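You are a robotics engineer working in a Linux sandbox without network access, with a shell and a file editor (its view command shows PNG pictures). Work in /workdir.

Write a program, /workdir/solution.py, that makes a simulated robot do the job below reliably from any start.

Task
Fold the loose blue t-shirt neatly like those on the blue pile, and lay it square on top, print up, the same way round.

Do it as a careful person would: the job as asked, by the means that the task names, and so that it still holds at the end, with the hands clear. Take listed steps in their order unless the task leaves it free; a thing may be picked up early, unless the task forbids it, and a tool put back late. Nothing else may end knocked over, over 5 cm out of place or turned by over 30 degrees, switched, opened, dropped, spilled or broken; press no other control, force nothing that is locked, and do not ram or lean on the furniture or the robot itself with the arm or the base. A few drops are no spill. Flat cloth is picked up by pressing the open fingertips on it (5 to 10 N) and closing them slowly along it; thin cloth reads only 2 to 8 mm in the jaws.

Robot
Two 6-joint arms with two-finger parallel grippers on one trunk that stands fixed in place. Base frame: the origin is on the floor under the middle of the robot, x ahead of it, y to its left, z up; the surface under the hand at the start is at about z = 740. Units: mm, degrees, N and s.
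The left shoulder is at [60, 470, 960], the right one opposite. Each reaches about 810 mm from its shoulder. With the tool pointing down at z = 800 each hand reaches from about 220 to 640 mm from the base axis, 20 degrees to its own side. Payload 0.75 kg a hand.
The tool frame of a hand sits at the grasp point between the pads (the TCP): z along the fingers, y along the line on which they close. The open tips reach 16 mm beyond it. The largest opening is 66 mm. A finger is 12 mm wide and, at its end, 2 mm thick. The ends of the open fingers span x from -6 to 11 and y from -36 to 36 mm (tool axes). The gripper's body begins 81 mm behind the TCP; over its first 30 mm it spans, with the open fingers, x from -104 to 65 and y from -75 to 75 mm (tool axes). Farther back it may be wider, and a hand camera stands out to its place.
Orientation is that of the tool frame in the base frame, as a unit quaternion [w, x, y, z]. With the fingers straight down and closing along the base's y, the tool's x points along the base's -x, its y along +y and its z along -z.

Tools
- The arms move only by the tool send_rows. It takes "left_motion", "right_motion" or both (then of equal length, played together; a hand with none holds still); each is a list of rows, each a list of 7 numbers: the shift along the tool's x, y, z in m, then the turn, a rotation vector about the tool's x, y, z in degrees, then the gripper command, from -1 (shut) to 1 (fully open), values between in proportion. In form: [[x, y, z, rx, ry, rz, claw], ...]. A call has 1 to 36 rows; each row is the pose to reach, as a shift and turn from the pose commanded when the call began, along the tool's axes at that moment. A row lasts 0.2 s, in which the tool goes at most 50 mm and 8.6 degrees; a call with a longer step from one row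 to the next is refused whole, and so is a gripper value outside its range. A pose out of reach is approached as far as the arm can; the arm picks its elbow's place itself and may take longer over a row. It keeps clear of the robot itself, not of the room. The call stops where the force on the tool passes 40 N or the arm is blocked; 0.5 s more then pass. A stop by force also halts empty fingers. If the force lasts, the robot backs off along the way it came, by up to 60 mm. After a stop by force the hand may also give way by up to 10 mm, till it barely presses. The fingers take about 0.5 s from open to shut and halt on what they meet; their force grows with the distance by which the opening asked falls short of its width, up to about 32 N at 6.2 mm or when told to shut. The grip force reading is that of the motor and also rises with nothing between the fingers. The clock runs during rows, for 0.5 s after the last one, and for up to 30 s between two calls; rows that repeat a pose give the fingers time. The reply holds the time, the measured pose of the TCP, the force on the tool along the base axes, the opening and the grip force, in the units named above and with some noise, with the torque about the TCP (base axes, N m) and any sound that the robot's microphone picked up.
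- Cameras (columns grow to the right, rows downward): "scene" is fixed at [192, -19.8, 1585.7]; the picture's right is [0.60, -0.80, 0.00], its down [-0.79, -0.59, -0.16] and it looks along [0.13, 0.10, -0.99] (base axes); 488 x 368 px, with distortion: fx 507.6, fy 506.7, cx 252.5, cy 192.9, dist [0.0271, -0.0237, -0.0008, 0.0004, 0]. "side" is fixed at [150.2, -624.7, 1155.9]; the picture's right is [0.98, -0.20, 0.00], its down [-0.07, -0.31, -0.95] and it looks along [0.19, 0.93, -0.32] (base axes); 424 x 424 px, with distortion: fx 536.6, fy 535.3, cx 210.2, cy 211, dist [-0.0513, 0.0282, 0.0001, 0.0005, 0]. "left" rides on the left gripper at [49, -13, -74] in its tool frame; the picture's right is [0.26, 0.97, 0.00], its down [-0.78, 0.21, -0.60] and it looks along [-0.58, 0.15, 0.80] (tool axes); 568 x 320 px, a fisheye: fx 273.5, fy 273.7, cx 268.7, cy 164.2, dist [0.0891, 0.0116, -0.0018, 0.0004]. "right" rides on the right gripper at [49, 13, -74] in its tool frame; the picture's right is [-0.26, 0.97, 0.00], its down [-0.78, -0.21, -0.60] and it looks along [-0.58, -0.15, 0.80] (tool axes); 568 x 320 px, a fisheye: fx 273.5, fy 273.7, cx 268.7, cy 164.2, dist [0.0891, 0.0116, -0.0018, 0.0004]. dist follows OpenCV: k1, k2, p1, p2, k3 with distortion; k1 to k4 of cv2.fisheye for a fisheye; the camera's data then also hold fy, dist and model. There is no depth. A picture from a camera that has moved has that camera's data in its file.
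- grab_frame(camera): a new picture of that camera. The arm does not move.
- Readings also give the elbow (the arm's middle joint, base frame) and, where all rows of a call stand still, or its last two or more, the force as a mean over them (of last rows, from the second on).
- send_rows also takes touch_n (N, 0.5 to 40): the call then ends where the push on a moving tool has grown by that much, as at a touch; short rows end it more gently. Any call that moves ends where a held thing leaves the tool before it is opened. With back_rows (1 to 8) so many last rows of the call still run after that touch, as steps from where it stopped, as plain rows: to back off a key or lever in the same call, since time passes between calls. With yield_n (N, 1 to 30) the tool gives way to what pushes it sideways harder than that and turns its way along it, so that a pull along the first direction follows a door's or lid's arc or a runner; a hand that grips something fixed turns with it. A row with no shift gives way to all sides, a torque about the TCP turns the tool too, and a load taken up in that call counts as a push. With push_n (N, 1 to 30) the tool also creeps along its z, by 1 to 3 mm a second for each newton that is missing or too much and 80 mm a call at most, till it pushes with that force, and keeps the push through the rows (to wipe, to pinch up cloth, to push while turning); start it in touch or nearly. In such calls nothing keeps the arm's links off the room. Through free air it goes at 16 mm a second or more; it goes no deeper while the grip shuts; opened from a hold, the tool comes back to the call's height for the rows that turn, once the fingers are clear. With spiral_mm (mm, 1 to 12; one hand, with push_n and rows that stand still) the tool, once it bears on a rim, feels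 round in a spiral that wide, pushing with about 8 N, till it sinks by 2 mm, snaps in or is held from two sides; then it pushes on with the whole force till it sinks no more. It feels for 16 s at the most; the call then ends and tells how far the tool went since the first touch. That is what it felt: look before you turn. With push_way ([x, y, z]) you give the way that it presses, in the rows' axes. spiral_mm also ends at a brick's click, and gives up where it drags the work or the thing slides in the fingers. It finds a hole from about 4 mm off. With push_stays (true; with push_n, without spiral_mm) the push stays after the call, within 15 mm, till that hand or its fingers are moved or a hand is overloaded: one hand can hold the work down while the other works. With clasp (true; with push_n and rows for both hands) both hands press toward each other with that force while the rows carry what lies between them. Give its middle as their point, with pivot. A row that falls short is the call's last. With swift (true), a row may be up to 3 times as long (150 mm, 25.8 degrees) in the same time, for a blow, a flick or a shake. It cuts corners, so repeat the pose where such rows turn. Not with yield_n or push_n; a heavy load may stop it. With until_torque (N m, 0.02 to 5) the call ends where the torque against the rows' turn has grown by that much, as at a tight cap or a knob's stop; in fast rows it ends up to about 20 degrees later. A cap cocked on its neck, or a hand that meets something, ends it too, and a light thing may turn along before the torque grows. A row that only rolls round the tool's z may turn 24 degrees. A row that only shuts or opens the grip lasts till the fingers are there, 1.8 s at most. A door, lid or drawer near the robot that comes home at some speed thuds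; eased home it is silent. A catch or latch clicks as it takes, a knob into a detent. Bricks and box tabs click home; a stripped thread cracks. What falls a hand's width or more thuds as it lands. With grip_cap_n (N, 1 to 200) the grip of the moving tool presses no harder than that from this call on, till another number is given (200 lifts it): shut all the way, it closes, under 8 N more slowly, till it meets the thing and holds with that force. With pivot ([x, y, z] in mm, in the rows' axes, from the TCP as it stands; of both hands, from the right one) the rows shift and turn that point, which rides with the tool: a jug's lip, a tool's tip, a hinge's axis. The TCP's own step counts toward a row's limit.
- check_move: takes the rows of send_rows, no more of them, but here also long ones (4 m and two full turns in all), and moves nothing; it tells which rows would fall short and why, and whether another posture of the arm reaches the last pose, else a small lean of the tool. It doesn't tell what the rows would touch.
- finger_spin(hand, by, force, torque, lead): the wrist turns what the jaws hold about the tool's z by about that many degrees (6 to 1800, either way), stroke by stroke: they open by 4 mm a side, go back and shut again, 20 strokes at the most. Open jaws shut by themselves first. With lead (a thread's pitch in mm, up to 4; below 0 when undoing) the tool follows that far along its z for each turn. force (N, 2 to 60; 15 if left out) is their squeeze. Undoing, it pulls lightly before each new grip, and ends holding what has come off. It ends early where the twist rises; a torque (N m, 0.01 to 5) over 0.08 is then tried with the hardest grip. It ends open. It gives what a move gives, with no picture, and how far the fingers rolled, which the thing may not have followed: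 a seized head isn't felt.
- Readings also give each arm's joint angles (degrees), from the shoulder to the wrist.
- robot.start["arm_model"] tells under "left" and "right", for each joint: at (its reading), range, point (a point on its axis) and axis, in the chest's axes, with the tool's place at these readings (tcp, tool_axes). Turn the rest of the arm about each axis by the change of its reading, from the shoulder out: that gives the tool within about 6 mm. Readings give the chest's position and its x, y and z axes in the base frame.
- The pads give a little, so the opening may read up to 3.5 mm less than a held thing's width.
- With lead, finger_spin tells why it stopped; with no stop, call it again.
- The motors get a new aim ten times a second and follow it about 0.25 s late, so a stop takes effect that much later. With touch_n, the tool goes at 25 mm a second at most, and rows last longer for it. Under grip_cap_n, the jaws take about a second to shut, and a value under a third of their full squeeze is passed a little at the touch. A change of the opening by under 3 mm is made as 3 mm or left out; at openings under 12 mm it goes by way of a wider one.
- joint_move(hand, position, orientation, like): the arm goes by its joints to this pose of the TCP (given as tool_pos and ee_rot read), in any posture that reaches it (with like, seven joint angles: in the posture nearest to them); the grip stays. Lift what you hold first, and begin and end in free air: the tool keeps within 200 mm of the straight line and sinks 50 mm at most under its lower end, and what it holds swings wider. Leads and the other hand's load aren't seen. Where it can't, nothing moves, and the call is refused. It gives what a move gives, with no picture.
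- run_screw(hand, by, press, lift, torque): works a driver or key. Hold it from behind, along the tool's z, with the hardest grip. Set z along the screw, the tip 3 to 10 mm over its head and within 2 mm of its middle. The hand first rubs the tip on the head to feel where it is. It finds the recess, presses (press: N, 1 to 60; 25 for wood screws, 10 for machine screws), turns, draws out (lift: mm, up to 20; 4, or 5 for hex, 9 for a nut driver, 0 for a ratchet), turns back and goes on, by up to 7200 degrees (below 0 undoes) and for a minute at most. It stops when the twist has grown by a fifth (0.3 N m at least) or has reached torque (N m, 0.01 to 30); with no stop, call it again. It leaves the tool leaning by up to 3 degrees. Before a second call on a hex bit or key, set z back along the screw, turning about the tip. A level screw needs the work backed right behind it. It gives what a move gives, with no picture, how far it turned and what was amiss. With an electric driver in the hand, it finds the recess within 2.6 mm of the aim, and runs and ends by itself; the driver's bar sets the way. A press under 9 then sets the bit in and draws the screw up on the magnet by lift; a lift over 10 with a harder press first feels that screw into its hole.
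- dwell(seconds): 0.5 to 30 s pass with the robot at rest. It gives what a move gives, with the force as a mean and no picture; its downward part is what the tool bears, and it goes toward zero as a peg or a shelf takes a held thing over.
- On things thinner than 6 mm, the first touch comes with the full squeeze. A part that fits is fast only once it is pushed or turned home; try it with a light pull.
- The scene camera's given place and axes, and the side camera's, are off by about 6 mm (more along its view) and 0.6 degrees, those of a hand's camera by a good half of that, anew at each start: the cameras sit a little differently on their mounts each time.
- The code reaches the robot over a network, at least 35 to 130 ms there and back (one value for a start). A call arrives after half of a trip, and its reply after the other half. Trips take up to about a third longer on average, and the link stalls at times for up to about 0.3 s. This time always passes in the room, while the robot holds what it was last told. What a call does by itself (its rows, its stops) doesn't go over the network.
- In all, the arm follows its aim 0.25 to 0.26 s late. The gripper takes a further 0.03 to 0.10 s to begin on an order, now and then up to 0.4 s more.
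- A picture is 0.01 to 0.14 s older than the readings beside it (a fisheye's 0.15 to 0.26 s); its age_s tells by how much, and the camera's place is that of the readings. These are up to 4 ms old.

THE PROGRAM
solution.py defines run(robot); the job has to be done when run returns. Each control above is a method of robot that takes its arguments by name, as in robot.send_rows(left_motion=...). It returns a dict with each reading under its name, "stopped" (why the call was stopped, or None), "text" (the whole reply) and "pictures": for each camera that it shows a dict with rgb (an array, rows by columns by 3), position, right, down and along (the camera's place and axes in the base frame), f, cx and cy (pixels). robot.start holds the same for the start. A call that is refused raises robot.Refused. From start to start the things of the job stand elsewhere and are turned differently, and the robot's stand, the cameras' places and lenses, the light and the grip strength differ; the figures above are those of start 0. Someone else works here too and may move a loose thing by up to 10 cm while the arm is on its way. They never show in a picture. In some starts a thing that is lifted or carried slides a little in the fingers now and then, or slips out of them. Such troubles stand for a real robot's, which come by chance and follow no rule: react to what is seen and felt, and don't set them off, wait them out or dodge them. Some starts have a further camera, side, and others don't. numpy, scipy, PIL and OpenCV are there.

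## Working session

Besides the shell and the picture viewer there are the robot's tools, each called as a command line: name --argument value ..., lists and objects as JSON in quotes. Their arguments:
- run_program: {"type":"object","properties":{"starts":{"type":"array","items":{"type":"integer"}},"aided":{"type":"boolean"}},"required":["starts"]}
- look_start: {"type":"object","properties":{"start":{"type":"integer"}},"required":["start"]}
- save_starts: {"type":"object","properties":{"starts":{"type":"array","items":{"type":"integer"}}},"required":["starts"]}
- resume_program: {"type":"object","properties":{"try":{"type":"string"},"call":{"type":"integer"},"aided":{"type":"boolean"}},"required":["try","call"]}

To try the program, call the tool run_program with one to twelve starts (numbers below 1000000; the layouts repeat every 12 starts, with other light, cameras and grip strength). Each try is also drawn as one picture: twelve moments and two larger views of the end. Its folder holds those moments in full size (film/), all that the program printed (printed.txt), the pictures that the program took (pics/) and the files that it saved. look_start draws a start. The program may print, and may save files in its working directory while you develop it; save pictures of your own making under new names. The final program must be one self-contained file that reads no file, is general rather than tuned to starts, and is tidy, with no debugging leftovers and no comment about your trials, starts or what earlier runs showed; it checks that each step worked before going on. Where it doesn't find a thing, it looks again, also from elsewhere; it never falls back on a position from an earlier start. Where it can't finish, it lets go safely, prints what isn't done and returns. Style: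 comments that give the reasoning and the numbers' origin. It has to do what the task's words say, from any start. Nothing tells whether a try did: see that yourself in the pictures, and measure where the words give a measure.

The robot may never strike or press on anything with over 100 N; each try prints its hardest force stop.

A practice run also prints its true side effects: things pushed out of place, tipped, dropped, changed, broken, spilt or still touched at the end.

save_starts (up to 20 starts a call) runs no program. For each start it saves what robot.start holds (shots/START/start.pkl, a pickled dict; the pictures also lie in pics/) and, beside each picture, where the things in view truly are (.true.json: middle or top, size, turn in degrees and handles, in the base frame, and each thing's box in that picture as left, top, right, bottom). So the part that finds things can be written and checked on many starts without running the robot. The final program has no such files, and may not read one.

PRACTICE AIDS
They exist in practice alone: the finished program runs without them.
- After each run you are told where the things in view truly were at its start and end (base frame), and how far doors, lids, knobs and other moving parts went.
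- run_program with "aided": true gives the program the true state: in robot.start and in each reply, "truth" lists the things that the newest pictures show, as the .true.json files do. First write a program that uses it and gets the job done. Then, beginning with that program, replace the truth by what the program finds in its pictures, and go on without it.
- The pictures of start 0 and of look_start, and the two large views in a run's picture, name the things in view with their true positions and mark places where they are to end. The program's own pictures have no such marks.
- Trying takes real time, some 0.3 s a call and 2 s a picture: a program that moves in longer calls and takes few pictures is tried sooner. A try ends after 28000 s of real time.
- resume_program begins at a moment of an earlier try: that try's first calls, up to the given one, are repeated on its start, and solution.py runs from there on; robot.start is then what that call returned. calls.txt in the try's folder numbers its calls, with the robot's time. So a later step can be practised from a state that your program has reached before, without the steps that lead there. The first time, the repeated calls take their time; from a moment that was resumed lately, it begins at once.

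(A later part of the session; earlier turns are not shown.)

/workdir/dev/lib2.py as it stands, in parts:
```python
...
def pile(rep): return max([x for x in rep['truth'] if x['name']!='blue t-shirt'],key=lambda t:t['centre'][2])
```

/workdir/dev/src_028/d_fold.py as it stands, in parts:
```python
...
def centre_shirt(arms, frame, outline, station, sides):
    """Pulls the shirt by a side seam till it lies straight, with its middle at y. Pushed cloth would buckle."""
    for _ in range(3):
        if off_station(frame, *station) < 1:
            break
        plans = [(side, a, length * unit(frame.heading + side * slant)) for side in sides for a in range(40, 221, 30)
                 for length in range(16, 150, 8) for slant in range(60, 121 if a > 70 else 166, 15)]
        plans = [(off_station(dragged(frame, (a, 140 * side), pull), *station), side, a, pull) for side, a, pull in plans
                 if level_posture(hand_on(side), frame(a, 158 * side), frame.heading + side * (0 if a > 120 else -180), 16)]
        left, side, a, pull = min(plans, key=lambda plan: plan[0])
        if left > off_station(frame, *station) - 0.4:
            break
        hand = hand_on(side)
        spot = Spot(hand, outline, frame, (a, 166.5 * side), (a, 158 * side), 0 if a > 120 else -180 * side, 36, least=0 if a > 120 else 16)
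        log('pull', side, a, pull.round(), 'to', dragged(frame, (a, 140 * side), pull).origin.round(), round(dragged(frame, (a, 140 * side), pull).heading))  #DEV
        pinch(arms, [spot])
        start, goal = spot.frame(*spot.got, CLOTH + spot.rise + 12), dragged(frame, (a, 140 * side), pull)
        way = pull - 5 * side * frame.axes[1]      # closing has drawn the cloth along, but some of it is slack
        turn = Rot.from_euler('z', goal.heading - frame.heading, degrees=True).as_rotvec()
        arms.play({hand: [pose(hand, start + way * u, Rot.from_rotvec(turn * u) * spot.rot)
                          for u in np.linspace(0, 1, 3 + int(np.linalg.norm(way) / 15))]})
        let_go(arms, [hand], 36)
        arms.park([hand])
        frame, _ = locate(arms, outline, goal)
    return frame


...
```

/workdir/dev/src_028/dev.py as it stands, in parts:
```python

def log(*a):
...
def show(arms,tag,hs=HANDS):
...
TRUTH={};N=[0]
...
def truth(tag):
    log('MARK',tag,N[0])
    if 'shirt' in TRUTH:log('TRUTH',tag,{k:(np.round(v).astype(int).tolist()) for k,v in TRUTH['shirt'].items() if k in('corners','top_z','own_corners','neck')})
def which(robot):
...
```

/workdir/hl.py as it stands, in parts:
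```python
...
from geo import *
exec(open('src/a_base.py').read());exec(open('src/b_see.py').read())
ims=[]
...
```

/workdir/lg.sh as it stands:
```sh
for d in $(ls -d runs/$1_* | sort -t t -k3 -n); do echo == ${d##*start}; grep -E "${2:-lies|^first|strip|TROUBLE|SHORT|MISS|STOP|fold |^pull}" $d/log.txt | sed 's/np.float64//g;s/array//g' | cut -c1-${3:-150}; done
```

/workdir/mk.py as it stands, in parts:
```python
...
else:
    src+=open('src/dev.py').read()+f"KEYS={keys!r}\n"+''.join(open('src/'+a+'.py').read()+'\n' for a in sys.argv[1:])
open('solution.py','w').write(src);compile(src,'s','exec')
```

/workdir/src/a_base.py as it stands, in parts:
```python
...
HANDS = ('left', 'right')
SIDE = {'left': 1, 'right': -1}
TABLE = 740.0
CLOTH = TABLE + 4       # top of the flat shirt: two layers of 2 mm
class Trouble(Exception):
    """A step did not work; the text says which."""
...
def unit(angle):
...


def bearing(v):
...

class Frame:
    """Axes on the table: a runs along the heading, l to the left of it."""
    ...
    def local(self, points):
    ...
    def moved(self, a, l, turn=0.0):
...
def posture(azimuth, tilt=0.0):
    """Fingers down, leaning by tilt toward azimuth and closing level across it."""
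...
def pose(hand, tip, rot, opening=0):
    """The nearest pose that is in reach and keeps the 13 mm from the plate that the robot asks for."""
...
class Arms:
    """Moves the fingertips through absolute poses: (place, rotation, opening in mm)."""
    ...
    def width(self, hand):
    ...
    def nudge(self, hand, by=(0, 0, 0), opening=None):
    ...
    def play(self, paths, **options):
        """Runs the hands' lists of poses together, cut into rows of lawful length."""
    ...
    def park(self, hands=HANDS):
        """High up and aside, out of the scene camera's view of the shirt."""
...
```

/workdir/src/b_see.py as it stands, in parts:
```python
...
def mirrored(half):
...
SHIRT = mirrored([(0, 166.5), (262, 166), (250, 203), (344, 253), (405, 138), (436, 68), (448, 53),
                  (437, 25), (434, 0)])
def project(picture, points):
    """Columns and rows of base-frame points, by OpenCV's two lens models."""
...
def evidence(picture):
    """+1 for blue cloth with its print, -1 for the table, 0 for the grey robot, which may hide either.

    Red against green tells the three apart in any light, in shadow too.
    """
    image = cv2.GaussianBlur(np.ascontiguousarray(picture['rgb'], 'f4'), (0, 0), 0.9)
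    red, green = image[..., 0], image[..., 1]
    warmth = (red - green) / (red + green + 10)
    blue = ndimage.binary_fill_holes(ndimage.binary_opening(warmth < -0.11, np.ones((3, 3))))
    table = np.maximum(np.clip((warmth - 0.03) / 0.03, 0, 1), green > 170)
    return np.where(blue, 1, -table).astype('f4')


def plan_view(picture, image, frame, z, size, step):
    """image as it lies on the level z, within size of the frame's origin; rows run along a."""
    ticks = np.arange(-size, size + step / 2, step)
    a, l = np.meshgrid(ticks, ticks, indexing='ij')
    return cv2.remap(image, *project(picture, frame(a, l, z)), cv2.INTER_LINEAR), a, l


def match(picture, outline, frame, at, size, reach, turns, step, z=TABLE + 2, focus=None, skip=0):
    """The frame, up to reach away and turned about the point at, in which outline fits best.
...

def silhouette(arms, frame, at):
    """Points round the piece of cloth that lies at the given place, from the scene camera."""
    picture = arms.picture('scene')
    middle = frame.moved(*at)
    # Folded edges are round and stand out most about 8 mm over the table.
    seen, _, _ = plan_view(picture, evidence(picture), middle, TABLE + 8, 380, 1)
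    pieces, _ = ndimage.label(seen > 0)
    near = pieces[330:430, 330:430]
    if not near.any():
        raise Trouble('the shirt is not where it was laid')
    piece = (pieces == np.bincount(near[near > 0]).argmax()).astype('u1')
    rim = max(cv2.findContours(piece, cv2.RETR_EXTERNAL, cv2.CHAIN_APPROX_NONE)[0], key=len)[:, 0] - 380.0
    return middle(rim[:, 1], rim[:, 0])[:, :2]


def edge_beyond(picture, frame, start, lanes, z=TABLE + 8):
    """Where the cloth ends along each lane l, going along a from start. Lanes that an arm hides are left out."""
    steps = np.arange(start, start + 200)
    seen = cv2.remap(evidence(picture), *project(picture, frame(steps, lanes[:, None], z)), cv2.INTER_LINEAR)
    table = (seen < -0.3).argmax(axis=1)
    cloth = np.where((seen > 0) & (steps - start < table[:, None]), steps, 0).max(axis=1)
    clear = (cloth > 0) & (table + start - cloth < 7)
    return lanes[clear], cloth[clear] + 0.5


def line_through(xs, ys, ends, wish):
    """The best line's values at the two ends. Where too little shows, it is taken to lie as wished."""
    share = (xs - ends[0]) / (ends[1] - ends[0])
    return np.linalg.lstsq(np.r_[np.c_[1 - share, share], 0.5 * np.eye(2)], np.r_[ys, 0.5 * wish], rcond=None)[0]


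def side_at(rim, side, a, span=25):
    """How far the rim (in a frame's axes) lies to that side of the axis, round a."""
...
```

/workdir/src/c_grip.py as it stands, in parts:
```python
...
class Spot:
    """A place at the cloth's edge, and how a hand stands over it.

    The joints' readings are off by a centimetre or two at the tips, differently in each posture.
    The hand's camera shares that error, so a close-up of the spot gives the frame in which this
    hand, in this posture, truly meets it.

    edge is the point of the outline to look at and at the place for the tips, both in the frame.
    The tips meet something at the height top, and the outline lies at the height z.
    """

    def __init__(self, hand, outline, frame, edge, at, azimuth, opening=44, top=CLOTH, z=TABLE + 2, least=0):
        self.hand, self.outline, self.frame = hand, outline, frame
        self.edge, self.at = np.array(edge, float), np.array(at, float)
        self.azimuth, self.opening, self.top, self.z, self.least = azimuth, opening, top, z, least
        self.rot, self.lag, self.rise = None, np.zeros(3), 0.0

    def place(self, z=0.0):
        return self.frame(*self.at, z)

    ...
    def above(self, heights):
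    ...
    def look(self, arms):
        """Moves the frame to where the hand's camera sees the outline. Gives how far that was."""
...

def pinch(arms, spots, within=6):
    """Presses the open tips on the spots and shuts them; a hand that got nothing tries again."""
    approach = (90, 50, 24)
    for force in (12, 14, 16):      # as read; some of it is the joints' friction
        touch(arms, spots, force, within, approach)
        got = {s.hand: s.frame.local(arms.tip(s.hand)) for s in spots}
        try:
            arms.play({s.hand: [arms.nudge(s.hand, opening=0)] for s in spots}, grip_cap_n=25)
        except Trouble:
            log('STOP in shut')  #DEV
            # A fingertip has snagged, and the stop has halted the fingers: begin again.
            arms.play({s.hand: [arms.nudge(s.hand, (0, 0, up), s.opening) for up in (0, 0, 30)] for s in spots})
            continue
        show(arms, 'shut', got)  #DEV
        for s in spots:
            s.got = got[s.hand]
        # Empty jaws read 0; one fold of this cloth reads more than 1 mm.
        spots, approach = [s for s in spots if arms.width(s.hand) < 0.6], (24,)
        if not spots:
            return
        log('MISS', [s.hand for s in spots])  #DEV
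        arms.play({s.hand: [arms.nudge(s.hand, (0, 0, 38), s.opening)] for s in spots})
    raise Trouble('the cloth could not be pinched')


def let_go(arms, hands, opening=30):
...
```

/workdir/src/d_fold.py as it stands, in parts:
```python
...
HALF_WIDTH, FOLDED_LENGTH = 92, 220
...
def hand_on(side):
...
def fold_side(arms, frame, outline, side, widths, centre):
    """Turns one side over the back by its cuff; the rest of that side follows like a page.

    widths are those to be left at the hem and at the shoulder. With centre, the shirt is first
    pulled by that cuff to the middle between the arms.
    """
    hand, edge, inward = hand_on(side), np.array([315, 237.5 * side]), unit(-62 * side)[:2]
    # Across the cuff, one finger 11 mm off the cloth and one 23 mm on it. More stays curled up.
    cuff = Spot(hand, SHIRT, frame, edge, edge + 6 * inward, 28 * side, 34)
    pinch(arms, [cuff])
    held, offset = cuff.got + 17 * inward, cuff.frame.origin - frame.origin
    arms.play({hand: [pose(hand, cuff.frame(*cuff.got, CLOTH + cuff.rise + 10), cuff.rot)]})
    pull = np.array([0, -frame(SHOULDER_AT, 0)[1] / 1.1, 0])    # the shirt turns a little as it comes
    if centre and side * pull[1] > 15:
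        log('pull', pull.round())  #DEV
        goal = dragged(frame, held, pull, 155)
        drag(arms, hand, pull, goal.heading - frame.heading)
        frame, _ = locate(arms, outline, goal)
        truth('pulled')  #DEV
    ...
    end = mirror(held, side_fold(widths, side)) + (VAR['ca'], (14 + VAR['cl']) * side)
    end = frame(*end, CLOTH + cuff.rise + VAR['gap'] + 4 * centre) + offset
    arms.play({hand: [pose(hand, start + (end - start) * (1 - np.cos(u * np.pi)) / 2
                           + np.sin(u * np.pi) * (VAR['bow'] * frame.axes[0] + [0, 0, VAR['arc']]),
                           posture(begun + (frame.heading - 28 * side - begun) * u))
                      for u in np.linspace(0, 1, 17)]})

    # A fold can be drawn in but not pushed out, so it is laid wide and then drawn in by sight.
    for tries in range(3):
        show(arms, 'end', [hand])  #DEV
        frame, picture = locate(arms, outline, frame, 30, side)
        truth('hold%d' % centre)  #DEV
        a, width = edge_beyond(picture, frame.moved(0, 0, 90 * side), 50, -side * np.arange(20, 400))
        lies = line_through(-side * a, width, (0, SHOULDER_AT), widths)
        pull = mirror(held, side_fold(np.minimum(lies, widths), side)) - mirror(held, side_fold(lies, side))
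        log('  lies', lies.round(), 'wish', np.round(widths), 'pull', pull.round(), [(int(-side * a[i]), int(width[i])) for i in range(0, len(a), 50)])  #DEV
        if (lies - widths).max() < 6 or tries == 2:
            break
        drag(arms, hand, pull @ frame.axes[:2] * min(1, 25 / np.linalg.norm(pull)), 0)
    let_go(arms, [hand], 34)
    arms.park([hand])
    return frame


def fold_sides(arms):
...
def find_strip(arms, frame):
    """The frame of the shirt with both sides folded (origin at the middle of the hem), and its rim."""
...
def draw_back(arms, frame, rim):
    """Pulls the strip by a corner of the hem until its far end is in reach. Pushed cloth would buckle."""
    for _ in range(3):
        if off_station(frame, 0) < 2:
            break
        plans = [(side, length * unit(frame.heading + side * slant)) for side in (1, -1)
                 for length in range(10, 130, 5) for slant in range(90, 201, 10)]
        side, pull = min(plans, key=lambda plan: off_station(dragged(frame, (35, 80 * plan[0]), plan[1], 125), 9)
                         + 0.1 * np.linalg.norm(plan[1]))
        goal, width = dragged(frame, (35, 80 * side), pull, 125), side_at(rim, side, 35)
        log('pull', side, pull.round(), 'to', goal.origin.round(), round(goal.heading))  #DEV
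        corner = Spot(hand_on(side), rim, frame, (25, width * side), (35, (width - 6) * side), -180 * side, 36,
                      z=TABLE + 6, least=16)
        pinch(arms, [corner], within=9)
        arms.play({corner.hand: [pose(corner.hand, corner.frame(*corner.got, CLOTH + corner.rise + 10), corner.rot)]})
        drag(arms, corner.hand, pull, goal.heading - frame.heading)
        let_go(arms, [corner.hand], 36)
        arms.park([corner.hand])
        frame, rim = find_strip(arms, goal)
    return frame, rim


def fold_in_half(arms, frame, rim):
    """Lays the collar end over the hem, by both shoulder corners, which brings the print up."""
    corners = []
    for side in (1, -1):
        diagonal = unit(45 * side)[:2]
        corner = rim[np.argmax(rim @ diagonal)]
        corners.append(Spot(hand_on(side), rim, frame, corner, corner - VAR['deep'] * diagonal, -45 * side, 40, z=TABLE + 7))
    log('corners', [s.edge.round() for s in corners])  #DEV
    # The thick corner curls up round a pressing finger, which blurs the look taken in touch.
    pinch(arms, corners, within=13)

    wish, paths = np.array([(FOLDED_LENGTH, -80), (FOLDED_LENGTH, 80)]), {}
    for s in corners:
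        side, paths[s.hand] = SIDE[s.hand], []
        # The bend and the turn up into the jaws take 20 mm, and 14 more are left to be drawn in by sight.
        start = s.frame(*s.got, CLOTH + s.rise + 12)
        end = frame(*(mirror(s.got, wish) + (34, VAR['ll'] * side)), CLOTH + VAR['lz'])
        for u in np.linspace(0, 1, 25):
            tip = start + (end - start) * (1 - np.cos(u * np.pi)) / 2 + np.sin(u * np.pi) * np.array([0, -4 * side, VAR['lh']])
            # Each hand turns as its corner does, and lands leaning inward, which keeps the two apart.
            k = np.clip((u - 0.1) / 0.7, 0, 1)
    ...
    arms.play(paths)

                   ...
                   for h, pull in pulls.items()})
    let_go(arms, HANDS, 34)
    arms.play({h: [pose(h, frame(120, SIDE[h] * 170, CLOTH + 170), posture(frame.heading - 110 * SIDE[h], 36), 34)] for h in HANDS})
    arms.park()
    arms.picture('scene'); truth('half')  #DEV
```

View /workdir/m.png

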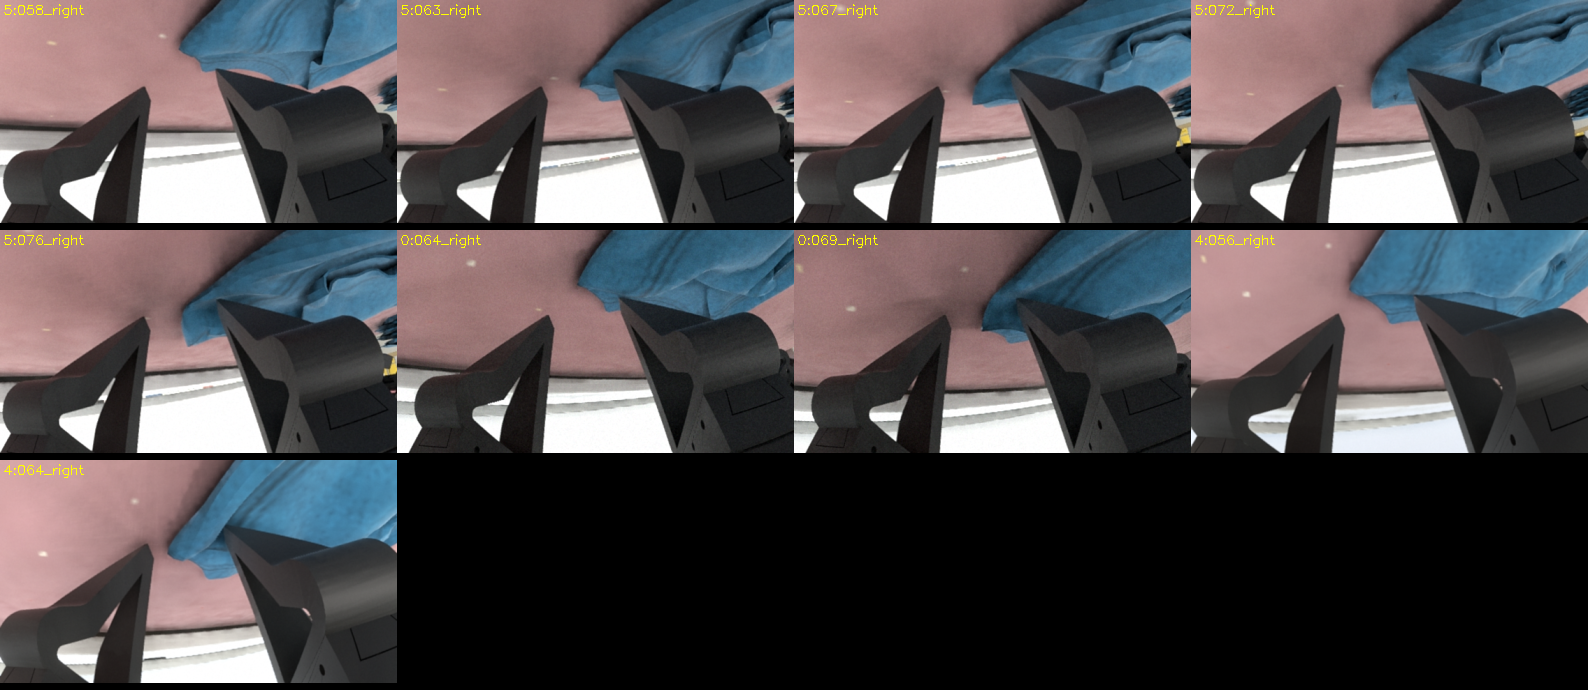

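```bash
cd /workdir; cp -r src dev/src_029; python - <<'E'
s=open('src/b_see.py').read()
old=s[s.index("    blue = ndimage.binary_fill_holes"):s.index("def plan_view")]
s=s.replace(old,'''    blue = ndimage.binary_opening(warmth < -0.11, np.ones((3, 3)))
    # The white lettering counts too, where it runs over the edge of a fold.
    letters = (warmth < 0.02) & (green > 130) & ndimage.binary_dilation(blue, iterations=4)
    table = np.maximum(np.clip((warmth - 0.03) / 0.03, 0, 1), green > 170)
    return np.where(ndimage.binary_fill_holes(blue | letters & (red > 120)), 1, -table).astype('f4')


''')
old=s[s.index("def edge_beyond"):s.index("def line_through")]
s=s.replace(old,'''def edge_beyond(picture, frame, span, lanes, z=TABLE + 8):
    """Where, within span, the cloth ends along each lane l. Lanes in which an arm hides that are left out."""
    steps = np.arange(*span)
    seen = cv2.remap(evidence(picture), *project(picture, frame(steps, lanes[:, None], z)), cv2.INTER_LINEAR)
    # The end is the first cloth with bare table right behind it.
    table = ndimage.minimum_filter1d(seen < -0.3, 8, axis=1)
    ends = (seen[:, :-10] > 0) & (seen[:, 1:-9] <= 0) & table[:, 10:]
    clear = ends.any(axis=1)
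    return lanes[clear], steps[ends.argmax(axis=1)[clear]] + 0.5


''')
open('src/b_see.py','w').write(s)

s=open('src/c_grip.py').read()
old=s[s.index("    edge is the point of the outline"):s.index("    def place(self")]
s=s.replace(old,'''    The jaws close across the outline at its point edge, one finger bite millimetres on the cloth.
    The tips meet something at the height top, and the outline lies at the height z.
    """

    def __init__(self, hand, outline, frame, edge, azimuth, opening, bite, top=CLOTH, z=TABLE + 2, least=0):
        self.hand, self.outline, self.frame, self.edge = hand, outline, frame, np.array(edge, float)
        self.azimuth, self.opening, self.top, self.z, self.least = azimuth, opening, top, z, least
        across = unit(azimuth + 90)[:2]
        self.inward = across * np.sign(across @ (outline.mean(axis=0) - self.edge))
        self.at = self.edge + (bite - opening / 2) * self.inward
        self.rot, self.lag, self.rise, self.got = None, np.zeros(3), 0.0, None

''')
s=s.replace("def pinch(arms, spots, within=6):","def pinch(arms, spots, within=6, thinnest=1.0, give=0):")
s=s.replace("arms.play({s.hand: [arms.nudge(s.hand, opening=0)] for s in spots}, grip_cap_n=25)","arms.play({s.hand: [arms.nudge(s.hand, give * s.inward @ s.frame.axes[:2], 0)] for s in spots}, grip_cap_n=25)\n            if give: arms.play({s.hand: [arms.goal[s.hand]] * 4 for s in spots})")
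s=s.replace("if arms.width(s.hand) < 0.6], (24,)","if arms.width(s.hand) < thinnest], (24,)")
s=s.replace("        arms.play({s.hand: [arms.nudge(s.hand, (0, 0, 38), s.opening)] for s in spots})\n    raise Trouble('the cloth could not be pinched')","        arms.play({s.hand: [arms.nudge(s.hand, (0, 0, up), s.opening) for up in (0, 38)] for s in spots})\n        for s in spots:\n            s.at = s.at + 4 * s.inward\n    raise Trouble('the cloth could not be pinched')")
open('src/c_grip.py','w').write(s)

s=open('src/d_fold.py').read()
s=s.replace("hand, edge, inward = hand_on(side), np.array([315, 237.5 * side]), unit(-62 * side)[:2]","hand = hand_on(side)")
s=s.replace("Spot(hand, SHIRT, frame, edge, edge + 6 * inward, 28 * side, 34)","Spot(hand, SHIRT, frame, (315, 237.5 * side), 28 * side, 34, 23)").replace("cuff.got + 17 * inward","cuff.got + 17 * cuff.inward")
s=s.replace("frame.moved(0, 0, 90 * side), 50, -side","frame.moved(0, 0, 90 * side), (50, 220), -side")
s=s.replace('''(25, width * side), (35, (width - 6) * side), -180 * side, 36,
                      z=TABLE + 6, least=16)''','''(35, width * side), -180 * side, 36, 24, z=TABLE + 6, least=16)''')
s=s.replace("corner, corner - VAR['deep'] * diagonal, -45 * side, 40, z=TABLE + 7)","corner, -45 * side, 44, VAR['deep'], z=TABLE + 7)")
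s=s.replace("pinch(arms, corners, within=13)","pinch(arms, corners, within=13, thinnest=1.8, give=VAR['give'])")
s=s.replace("(34, VAR['ll'] * side)","(48, VAR['ll'] * side)")
a=s.index("    for tries in range(3):\n        show(arms, 'land')");b=s.index("    let_go(arms, HANDS, 34)")
s=s[:a]+'''    for tries in range(3):
        show(arms, 'land')  #DEV
        ahead, aside = overlap(arms, frame, rim, corners)
        if (ahead.max() < 5 and abs(aside) < 3.5) or tries == 2:
            break
        arms.play({h: [pose(h, *arms.nudge(h, np.array([-by, -aside]) @ frame.axes[:2] * u)) for u in (0.3, 0.7, 1)]
                   for h, by in zip(HANDS, ahead)})
'''+s[b:]
s=s.replace("def fold_in_half(",'''def overlap(arms, frame, rim, corners):
    """How far each held corner has still to go toward the hem, and how far the two lie to the left."""
    picture, lanes = arms.picture('scene'), np.arange(-75, 76)
    truth('land')  #DEV
    # The whole shirt may have slid, so the hem is measured too. The round fold is widest 15 mm up.
    _, hem = edge_beyond(picture, frame.moved(0, 0, 180), (-45, 40), lanes, TABLE + 4)
    hem = -np.median(hem) if len(hem) > 20 else 10
    l, fold = edge_beyond(picture, frame, (hem + 196, hem + 290), lanes, TABLE + 15)
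    lengths = line_through(l, fold - hem, (40, -40), np.full(2, FOLDED_LENGTH))

    # Each hand's camera shows how far inside the lower layer's edge its tips are.
    inside = []
    for s in corners:
        side, tip = SIDE[s.hand], frame.local(arms.tip(s.hand))
        _, edge = edge_beyond(arms.picture(s.hand), frame.moved(0, 0, 90 * side), (45, 150),
                              -side * (tip[0] + np.arange(-35, 20)), TABLE + 5)
        taken = side_at(rim, side, 385) - side * s.got[1]
        inside.append(np.median(edge) - side * tip[1] - taken if len(edge) > 5 else 25)
        log('  inside', s.hand, len(edge), round(inside[-1]), 'taken', round(taken), 'tip', tip.round())  #DEV
    log('  fold', lengths.round(1), len(l), 'hem', hem, 'aside', round((inside[1] - inside[0]) / 2, 1))  #DEV
    return np.clip(2 * (lengths - FOLDED_LENGTH), 0, 30), np.clip((inside[1] - inside[0]) / 2, -15, 15)


def fold_in_half(''')
s=s.replace("    arms.picture('scene'); truth('half')  #DEV\n","")
open('src/d_fold.py','w').write(s)
E
cat > src/e_lay.py <<'E'


# ------------------------------------------------------------------ laying

# The frame of a folded shirt has its origin in the middle of the fold and heads for the collar.
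FOLDED = mirrored([(0, 94.5), (229, 94.5)])
CAMERA = np.array([47.0, -13.0, -90.0])     # the left hand's camera from its tips, tool axes


def find_packet(arms, frame):
    """The frame and the rim of the folded shirt, which lies about in this frame."""
    picture = arms.picture('scene')
    outline = FOLDED * [FOLDED_LENGTH / 229, 1]
    frame, _ = match(picture, outline, frame, (110, 0), 200, 120, range(-30, 31, 3), 4, z=TABLE + 14)
    frame, fit = match(picture, outline, frame, (110, 0), 160, 8, np.arange(-3, 3.1, 0.5), 1, z=TABLE + 14)
    if fit < 0.85:
        raise Trouble('the folded shirt was not found')
    rim = frame.local(silhouette(arms, frame, (110, 0), TABLE + 14))
    frame = frame.moved(np.median(rim[(abs(rim[:, 1]) < 60) & (rim[:, 0] < 100), 0]), 0)
    log('packet', frame.origin[:2].round(), frame.heading, round(fit, 2), np.ptp(rim, axis=0).round())  #DEV
    return frame, outline


def look_down(arms, place):
    """A picture from straight above this place; the camera looks down when the hand leans by 45 degrees."""
    rot = posture(90, -45)
    arms.play({'left': [pose('left', np.r_[place[:2], 1130] - rot.apply(CAMERA), rot, 66)]})
    return arms.picture('left')


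def find_pile(arms):
    """The frame of the pile's top shirt, to within the few centimetres that a hand's camera is off."""
    top = TABLE + 62
    for place in ((380, 460), (380, 660), (560, 460), (560, 660), (380, 280)):
        for _ in range(3):
            picture = look_down(arms, place)
            frame, fit = match(picture, FOLDED, Frame(place, 0).moved(-115, 0), (115, 0), 260, 180, range(-90, 90, 6), 6, z=top)
            log('pile?', place, frame(115, 0)[:2].round(), frame.heading, round(fit, 2))  #DEV
            if fit < 0.6 or np.linalg.norm(frame(115, 0)[:2] - place) < 45:
                break
            place = frame(115, 0)[:2]
        frame, fit = match(picture, FOLDED, frame, (115, 0), 170, 12, np.arange(-6, 6.1), 1.5, z=top)
        log('pile', frame(115, 0)[:2].round(), frame.heading, round(fit, 2))  #DEV
        if fit > 0.8:
            return frame, top
    raise Trouble('the pile was not found')


def sight(arms, spot, approach):
    """Hovers over the spot until its place, as this hand reads it, has settled."""
    for _ in range(3):
        arms.play({spot.hand: spot.above(approach)})
        if spot.look(arms) < 14:
            break
        approach = approach[-1:]
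    return spot.frame(*spot.edge)


def survey_pile(arms, frame, top):
    """The pile's frame as the left hand reads it in the posture in which it lays the shirt down."""
    corners = []
    for a, approach in ((229, (120, 70, 30)), (0, (45, 30))):
        spot = Spot('left', FOLDED, frame, (a, 94.5), 90, 66, 45, top, top)
        spot.at[1] -= 5
        corners.append(sight(arms, spot, approach))
        frame = spot.frame
    log('survey', np.round(corners)[:, :2].tolist(), np.linalg.norm(corners[0] - corners[1]).round(), round(bearing(corners[0] - corners[1]), 1))  #DEV
    arms.play({'left': spot.above([90])})
    return Frame(corners[1], bearing(corners[0] - corners[1])).moved(0, -94.5)


def take_packet(arms, frame, outline):
    """Pinches the middle of the fold. Off the middle the shirt would trail askew, so a corner is sighted first."""
    corner = Spot('left', outline, frame, (0, -94.5), 90 - 180 * 1 + 180 - 360 * (frame.heading > 0) + 0, 44, 26, TABLE + 20, TABLE + 12)
    corner.at[1] += 14
    sight(arms, corner, (110, 60, 30))
    fold = Spot('left', outline, corner.frame, (0, 0), corner.azimuth, 44, VAR['fb'], TABLE + 10, TABLE + 12)
    pinch(arms, [fold], within=7)
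    log('got', fold.got.round(), (fold.frame.origin - frame.origin).round())  #DEV
    return fold


def tow(arms, fold, pile, top):
    ell, low = VAR['ell'], TABLE + 25
    begun = fold.frame.heading + fold.azimuth + 90
    start = fold.frame(ell + fold.got[0], fold.got[1])
    turn, arrive = pile(229 + ell + 20, 0), min(90, pile.heading + 90)
    u = np.linspace(0, 1, 30)[:, None]
    axle = ((1 - u) ** 3 * start + 3 * u * (1 - u) ** 2 * (start + 260 * unit(begun))
            + 3 * u ** 2 * (1 - u) * (turn - 330 * unit(arrive)) + u ** 3 * turn)
    headings = [bearing(step) for step in np.gradient(axle, axis=0)]
    path = [pose('left', at + ell * unit(h) + [0, 0, low], posture(h - 90)) for at, h in zip(axle, headings)]
    def mark(t): show(arms, t, ['left']); arms.picture('left'); truth(t)  #DEV
    arms.play({'left': path[:10]}); arms.picture('scene'); mark('tow1')
    arms.play({'left': path[10:]}); mark('tow2')
    arms.play({'left': [pose('left', turn + ell * unit(h) + [0, 0, low], posture(h - 90))
                        for h in np.linspace(headings[-1], pile.heading + 180, 15)]}); mark('pivot')
    climb = [(247, -5), (241, 25), (229, 55), (205, 65), (180, 62), (155, 55), (130, 46), (100, 36), (70, 29), (40, 24), (20, 21), (8, 18)]
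    path = [pose('left', pile(a, 0, top + up), posture(pile.heading + 90)) for a, up in climb]
    arms.play({'left': path[:6]}); mark('climb')
    arms.play({'left': path[6:]}); mark('laid')
    let_go(arms, ['left'], 34)
    look_down(arms, pile(115, 0)); truth('end')
E
python - <<'E'
s=open('src/e_lay.py').read()
s=s.replace("90 - 180 * 1 + 180 - 360 * (frame.heading > 0) + 0","-270")
open('src/e_lay.py','w').write(s)
s=open('src/b_see.py').read()
s=s.replace("def silhouette(arms, frame, at):","def silhouette(arms, frame, at, z=TABLE + 8):").replace("middle, TABLE + 8, 380, 1)","middle, z, 380, 1)")
open('src/b_see.py','w').write(s)
s=open('src/dev.py').read()
s=s.replace("    if 'shirt' in TRUTH:","    if 'pile' in TRUTH and tag in('pivot','climb','laid','end','end2'):log('PILE',tag,TRUTH['pile']['centre'],TRUTH['pile']['yaw']+90)\n    if 'shirt' in TRUTH:")
open('src/dev.py','w').write(s)
E
cat > src/x3.py <<'E'
VAR={}
def run(robot):
    arms=Arms(robot);k=which(robot);VAR.update(cl=8,gap=18,arc=32,ca=7,bow=0,deep=37,give=(0,8)[k%2],ll=0,lz=30,lh=120,fb=27,ell=165);log(VAR)
    try:
        arms.park();F,rim=find_strip(arms,fold_sides(arms));truth('second');F,rim=draw_back(arms,F,rim);truth('drawn');fold_in_half(arms,F,rim)
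        W,outline=find_packet(arms,F.moved(228,0,180));truth('half')
        P,top=find_pile(arms);P=survey_pile(arms,P,top)
        tow(arms,take_packet(arms,W,outline),P,top)
    except Trouble as e:
        log('TROUBLE',e);print(e)
E
python mk.py x3
```

```text
(no output)
```

run_program --starts '[0,1,4,5,6,9]' --aided true

```text
start 0: the program ran to its end; ended at 108 s after 95 calls; force stops 0; side effects: none; picture: runs/030_start0/film.png
truly, at the start (base frame, mm): blue t-shirt middle [457.0, -1.0, 742.0], its own corners (two of the hem, then the upper outer ends) [[304.0, -242.0, 742.0], [180.0, 67.0, 742.0], [469.0, 276.0, 743.0], [657.0, -192.0, 743.0]], the middle of its top edge [645.0, 75.0, 742.0], 100% lying open; folded blue t-shirt middle [363.0, 419.0, 792.0], turned -88.0 degrees; folded blue t-shirt middle [376.0, 420.0, 771.0], turned -87.0 degrees; folded blue t-shirt middle [369.0, 423.0, 750.0], turned -90.0 degrees
truly, at the end (base frame, mm): blue t-shirt middle [331.0, -19.0, 756.0], its own corners (two of the hem, then the upper outer ends) [[214.0, -53.0, 747.0], [206.0, 48.0, 747.0], [368.0, 18.0, 745.0], [369.0, -73.0, 749.0]], the middle of its top edge [238.0, -15.0, 746.0], 30% lying open; folded blue t-shirt middle [363.0, 419.0, 792.0], turned -88.0 degrees; folded blue t-shirt middle [376.0, 420.0, 771.0], turned -87.0 degrees; folded blue t-shirt middle [369.0, 423.0, 750.0], turned -90.0 degrees
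the cloth is not where it was seen

start 1: the program ran to its end; ended at 97 s after 78 calls; force stops 0; side effects: none; picture: runs/030_start1/film.png
truly, at the start (base frame, mm): blue t-shirt middle [432.0, 64.0, 742.0], its own corners (two of the hem, then the upper outer ends) [[191.0, -89.0, 742.0], [211.0, 244.0, 742.0], [562.0, 309.0, 743.0], [532.0, -195.0, 743.0]], the middle of its top edge [635.0, 52.0, 742.0], 100% lying open
truly, at the end (base frame, mm): blue t-shirt middle [338.0, 41.0, 755.0], its own corners (two of the hem, then the upper outer ends) [[215.0, -26.0, 747.0], [235.0, 131.0, 747.0], [354.0, 67.0, 745.0], [325.0, -16.0, 754.0]], the middle of its top edge [253.0, 57.0, 749.0], 30% lying open
the cloth is not where it was seen

start 4: the program ran to its end; ended at 99 s after 83 calls; force stops 0; side effects: none; picture: runs/030_start4/film.png
truly, at the start (base frame, mm): blue t-shirt middle [451.0, 41.0, 742.0], its own corners (two of the hem, then the upper outer ends) [[212.0, -115.0, 742.0], [228.0, 218.0, 742.0], [578.0, 287.0, 743.0], [554.0, -217.0, 743.0]], the middle of its top edge [654.0, 31.0, 742.0], 100% lying open; folded blue t-shirt middle [339.0, 468.0, 792.0], turned -106.0 degrees; folded blue t-shirt middle [347.0, 460.0, 771.0], turned -105.0 degrees; folded blue t-shirt middle [342.0, 469.0, 750.0], turned -108.0 degrees
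truly, at the end (base frame, mm): blue t-shirt middle [336.0, 35.0, 754.0], its own corners (two of the hem, then the upper outer ends) [[217.0, -34.0, 747.0], [226.0, 121.0, 746.0], [359.0, 80.0, 762.0], [351.0, -54.0, 752.0]], the middle of its top edge [253.0, 37.0, 746.0], 30% lying open; folded blue t-shirt middle [339.0, 468.0, 792.0], turned -106.0 degrees; folded blue t-shirt middle [347.0, 460.0, 771.0], turned -105.0 degrees; folded blue t-shirt middle [342.0, 469.0, 750.0], turned -108.0 degrees
the cloth is not where it was seen

start 5: the program ran to its end; ended at 114 s after 98 calls; force stops 0; side effects: none; picture: runs/030_start5/film.png
truly, at the start (base frame, mm): blue t-shirt middle [446.0, -66.0, 742.0], its own corners (two of the hem, then the upper outer ends) [[228.0, -250.0, 742.0], [202.0, 82.0, 742.0], [541.0, 194.0, 743.0], [580.0, -308.0, 743.0]], the middle of its top edge [648.0, -50.0, 742.0], 100% lying open; folded blue t-shirt middle [395.0, 393.0, 792.0], turned -90.0 degrees
truly, at the end (base frame, mm): blue t-shirt middle [333.0, -49.0, 754.0], its own corners (two of the hem, then the upper outer ends) [[231.0, -136.0, 746.0], [207.0, 20.0, 748.0], [321.0, -52.0, 745.0], [405.0, -114.0, 749.0]], the middle of its top edge [243.0, -53.0, 746.0], 29% lying open; folded blue t-shirt middle [407.0, 392.0, 771.0], turned -89.0 degrees; folded blue t-shirt middle [395.0, 393.0, 792.0], turned -90.0 degrees; folded blue t-shirt middle [399.0, 396.0, 750.0], turned -92.0 degrees
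the cloth is not where it was seen

start 6: the program ran to its end; ended at 113 s after 99 calls; force stops 0; side effects: none; picture: runs/030_start6/film.png
truly, at the start (base frame, mm): blue t-shirt middle [444.0, -66.0, 742.0], its own corners (two of the hem, then the upper outer ends) [[216.0, -238.0, 742.0], [209.0, 95.0, 742.0], [553.0, 189.0, 743.0], [565.0, -316.0, 743.0]], the middle of its top edge [647.0, -61.0, 742.0], 100% lying open; folded blue t-shirt middle [398.0, 495.0, 792.0], turned -70.0 degrees; folded blue t-shirt middle [409.0, 496.0, 771.0], turned -69.0 degrees; folded blue t-shirt middle [402.0, 501.0, 750.0], turned -72.0 degrees
truly, at the end (base frame, mm): blue t-shirt middle [309.0, -43.0, 755.0], its own corners (two of the hem, then the upper outer ends) [[189.0, -139.0, 747.0], [179.0, 13.0, 746.0], [329.0, 1.0, 757.0], [371.0, -74.0, 750.0]], the middle of its top edge [231.0, -52.0, 746.0], 30% lying open; folded blue t-shirt middle [398.0, 495.0, 792.0], turned -70.0 degrees; folded blue t-shirt middle [409.0, 496.0, 771.0], turned -69.0 degrees; folded blue t-shirt middle [402.0, 501.0, 750.0], turned -72.0 degrees
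the cloth is not where it was seen

start 9: the program ran to its end; ended at 95 s after 85 calls; force stops 0; side effects: none; picture: runs/030_start9/film.png
truly, at the start (base frame, mm): blue t-shirt middle [451.0, 53.0, 742.0], its own corners (two of the hem, then the upper outer ends) [[223.0, -119.0, 742.0], [216.0, 214.0, 742.0], [560.0, 308.0, 743.0], [572.0, -197.0, 742.0]], the middle of its top edge [654.0, 57.0, 742.0], 100% lying open; folded blue t-shirt middle [388.0, 442.0, 792.0], turned -79.0 degrees; folded blue t-shirt middle [400.0, 447.0, 771.0], turned -77.0 degrees; folded blue t-shirt middle [393.0, 452.0, 750.0], turned -80.0 degrees
truly, at the end (base frame, mm): blue t-shirt middle [348.0, 33.0, 755.0], its own corners (two of the hem, then the upper outer ends) [[227.0, -29.0, 749.0], [240.0, 112.0, 746.0], [318.0, 19.0, 745.0], [392.0, -7.0, 765.0]], the middle of its top edge [259.0, 44.0, 746.0], 29% lying open; folded blue t-shirt middle [388.0, 442.0, 792.0], turned -79.0 degrees; folded blue t-shirt middle [400.0, 447.0, 771.0], turned -77.0 degrees; folded blue t-shirt middle [393.0, 452.0, 750.0], turned -80.0 degrees
the cloth is not where it was seen
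```

```bash
cd /workdir; sh lg.sh 030 "^strip|TROUBLE|SHORT|MISS|STOP|fold |inside|^pile|^packet|^survey|^got|PILE end" 130; python pv.py 030 6
```

```text
== 0
strip [267. -98.] 13.4 len 443.0 w [181, 182, 186, 186, 194] off 47.2
strip [205. -33.] 3.3 len 445.0 w [174, 181, 188, 186, 192] off 0.0
  inside left 31 15 taken 3 tip [83. 89.]
  inside right 55 -8 taken 10 tip [ 71. -84.]
  fold [222.2 217.6] 126 hem 9.5 aside -11.7
  inside left 46 7 taken 3 tip [ 73. 102.]
  inside right 55 0 taken 10 tip [ 68. -75.]
  fold [221.2 217.6] 90 hem 9.5 aside -3.8
  inside left 46 7 taken 3 tip [ 71. 106.]
  inside right 55 4 taken 10 tip [ 67. -71.]
  fold [220.5 216. ] 98 hem 9.5 aside -1.8
packet [431. -24.] 181.80399512952954 0.93 [225. 223.]
pile? (380, 460) [362. 436.] 12.0 0.89
pile [364. 433.] 7.0 0.85
survey [[464.0, 508.0], [262.0, 500.0]] 202.0 2.2
SHORT ['left hand out of reach, approached as far as the arm can: row 7 (row 7: joint 6 at its end (1 is at the shoulder); short b
TROUBLE the cloth is not where it was seen
== 1
strip [212.  51.] -7.7 len 434.0 w [185, 188, 186, 188, 193] off 2.4
strip [202.  56.] -7.5 len 434.0 w [181, 188, 189, 190, 193] off 0.0
  inside left 40 -2 taken 16 tip [82. 77.]
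  inside right 49 -5 taken 13 tip [ 87. -79.]
  fold [215.2 213. ] 105 hem 10.5 aside -1.3
packet [422.  29.] 172.5219455508376 0.93 [221. 216.]
pile? (380, 460) [380. 580.] 66.0 0.89
pile? [380. 580.] [386. 568.] -30.0 0.9
pile [387. 569.] -25.0 0.84
survey [[498.0, 576.0], [312.0, 671.0]] 209.0 -26.9
TROUBLE the cloth is not where it was seen
== 4
strip [236.  59.] -8.7 len 437.0 w [177, 181, 182, 186, 193] off 22.0
strip [204.  64.] -5.8 len 436.0 w [177, 183, 184, 187, 193] off 0.0
  inside left 55 -9 taken 9 tip [92. 84.]
  inside right 15 13 taken 14 tip [ 83. -81.]
  fold [222.3 219.9] 114 hem 11.5 aside 10.8
  inside left 55 -11 taken 9 tip [85. 76.]
  inside right 44 7 taken 14 tip [ 78. -93.]
  fold [219.2 218.1] 120 hem 11.5 aside 8.8
  inside left 55 -7 taken 9 tip [82. 69.]
  inside right 55 3 taken 14 tip [  79. -101.]
  fold [217.8 219.5] 142 hem 10.5 aside 5.2
packet [434.  40.] 176.22621299703005 0.96 [227. 207.]
pile? (380, 460) [344. 442.] -12.0 0.93
pile [346. 443.] -17.0 0.9
TROUBLE the cloth is not where it was seen
== 5
strip [233. -55.] 8.2 len 449.0 w [186, 186, 185, 184, 188] off 19.6
strip [209. -61.] 6.6 len 448.0 w [178, 186, 187, 186, 187] off 0.0
  inside left 28 4 taken 14 tip [65. 75.]
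  inside right 49 1 taken 9 tip [ 68. -83.]
  fold [224.  224.3] 151 hem 4.5 aside -1.9
  inside left 43 2 taken 14 tip [57. 78.]
  inside right 55 0 taken 9 tip [ 57. -82.]
  fold [220.6 220.2] 135 hem 4.5 aside -0.8
packet [435. -38.] 187.09149782990346 0.92 [231. 217.]
pile? (380, 460) [386. 400.] 12.0 0.89
pile? [386. 400.] [386. 394.] 12.0 0.91
pile [391. 392.] 7.0 0.85
survey [[491.0, 482.0], [291.0, 478.0]] 200.0 1.3
TROUBLE the cloth is not where it was seen
== 6
strip [255. -48.] 8.3 len 443.0 w [178, 182, 187, 187, 194] off 42.7
strip [200. -62.] 5.2 len 443.0 w [173, 183, 187, 188, 193] off 0.0
  inside left 3 25 taken 15 tip [85. 78.]
  inside right 51 1 taken 9 tip [ 87. -83.]
  fold [234.6 227.5] 142 hem 10 aside -11.9
  inside left 37 -9 taken 15 tip [55. 93.]
  inside right 48 8 taken 9 tip [ 69. -72.]
  fold [210.9 211.4] 130 hem 10 aside 8.4
  inside left 19 -7 taken 15 tip [55. 86.]
  inside right 55 2 taken 9 tip [ 66. -79.]
  fold [210.1 209.2] 144 hem 10 aside 4.7
packet [422. -35.] 185.21440896376413 0.94 [234. 219.]
pile? (380, 460) [410. 502.] 30.0 0.95
pile? [410. 502.] [416. 502.] 30.0 0.93
pile [417. 501.] 25.0 0.91
survey [[463.0, 617.0], [280.0, 539.0]] 199.0 23.0
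SHORT ['left hand out of reach, approached as far as the arm can: row 6 (row 6: joint 6 at its end (1 is at the shoulder); short b
TROUBLE the cloth is not where it was seen
== 9
strip [239.  29.] -5.3 len 438.0 w [179, 178, 178, 181, 184] off 26.0
strip [212.  46.] -5.6 len 439.0 w [179, 180, 179, 182, 183] off 0.0
  inside left 30 4 taken 15 tip [80. 74.]
  inside right 55 -2 taken 12 tip [ 78. -77.]
  fold [222.6 217. ] 151 hem 14.5 aside -2.8
  inside left 53 0 taken 15 tip [73. 78.]
  inside right 55 -2 taken 12 tip [ 76. -76.]
  fold [219.4 215. ] 151 hem 14.5 aside -0.9
packet [445.  26.] 172.38580711376753 0.97 [226. 202.]
pile? (380, 460) [410. 430.] 12.0 0.96
pile [410. 429.] 12.0 0.94
survey [[464.0, 550.0], [277.0, 493.0]] 196.0 17.0
SHORT ['left hand out of reach, approached as far as the arm can: row 7 (row 7: joint 6 at its end (1 is at the shoulder); short b
TROUBLE the cloth is not where it was seen
```

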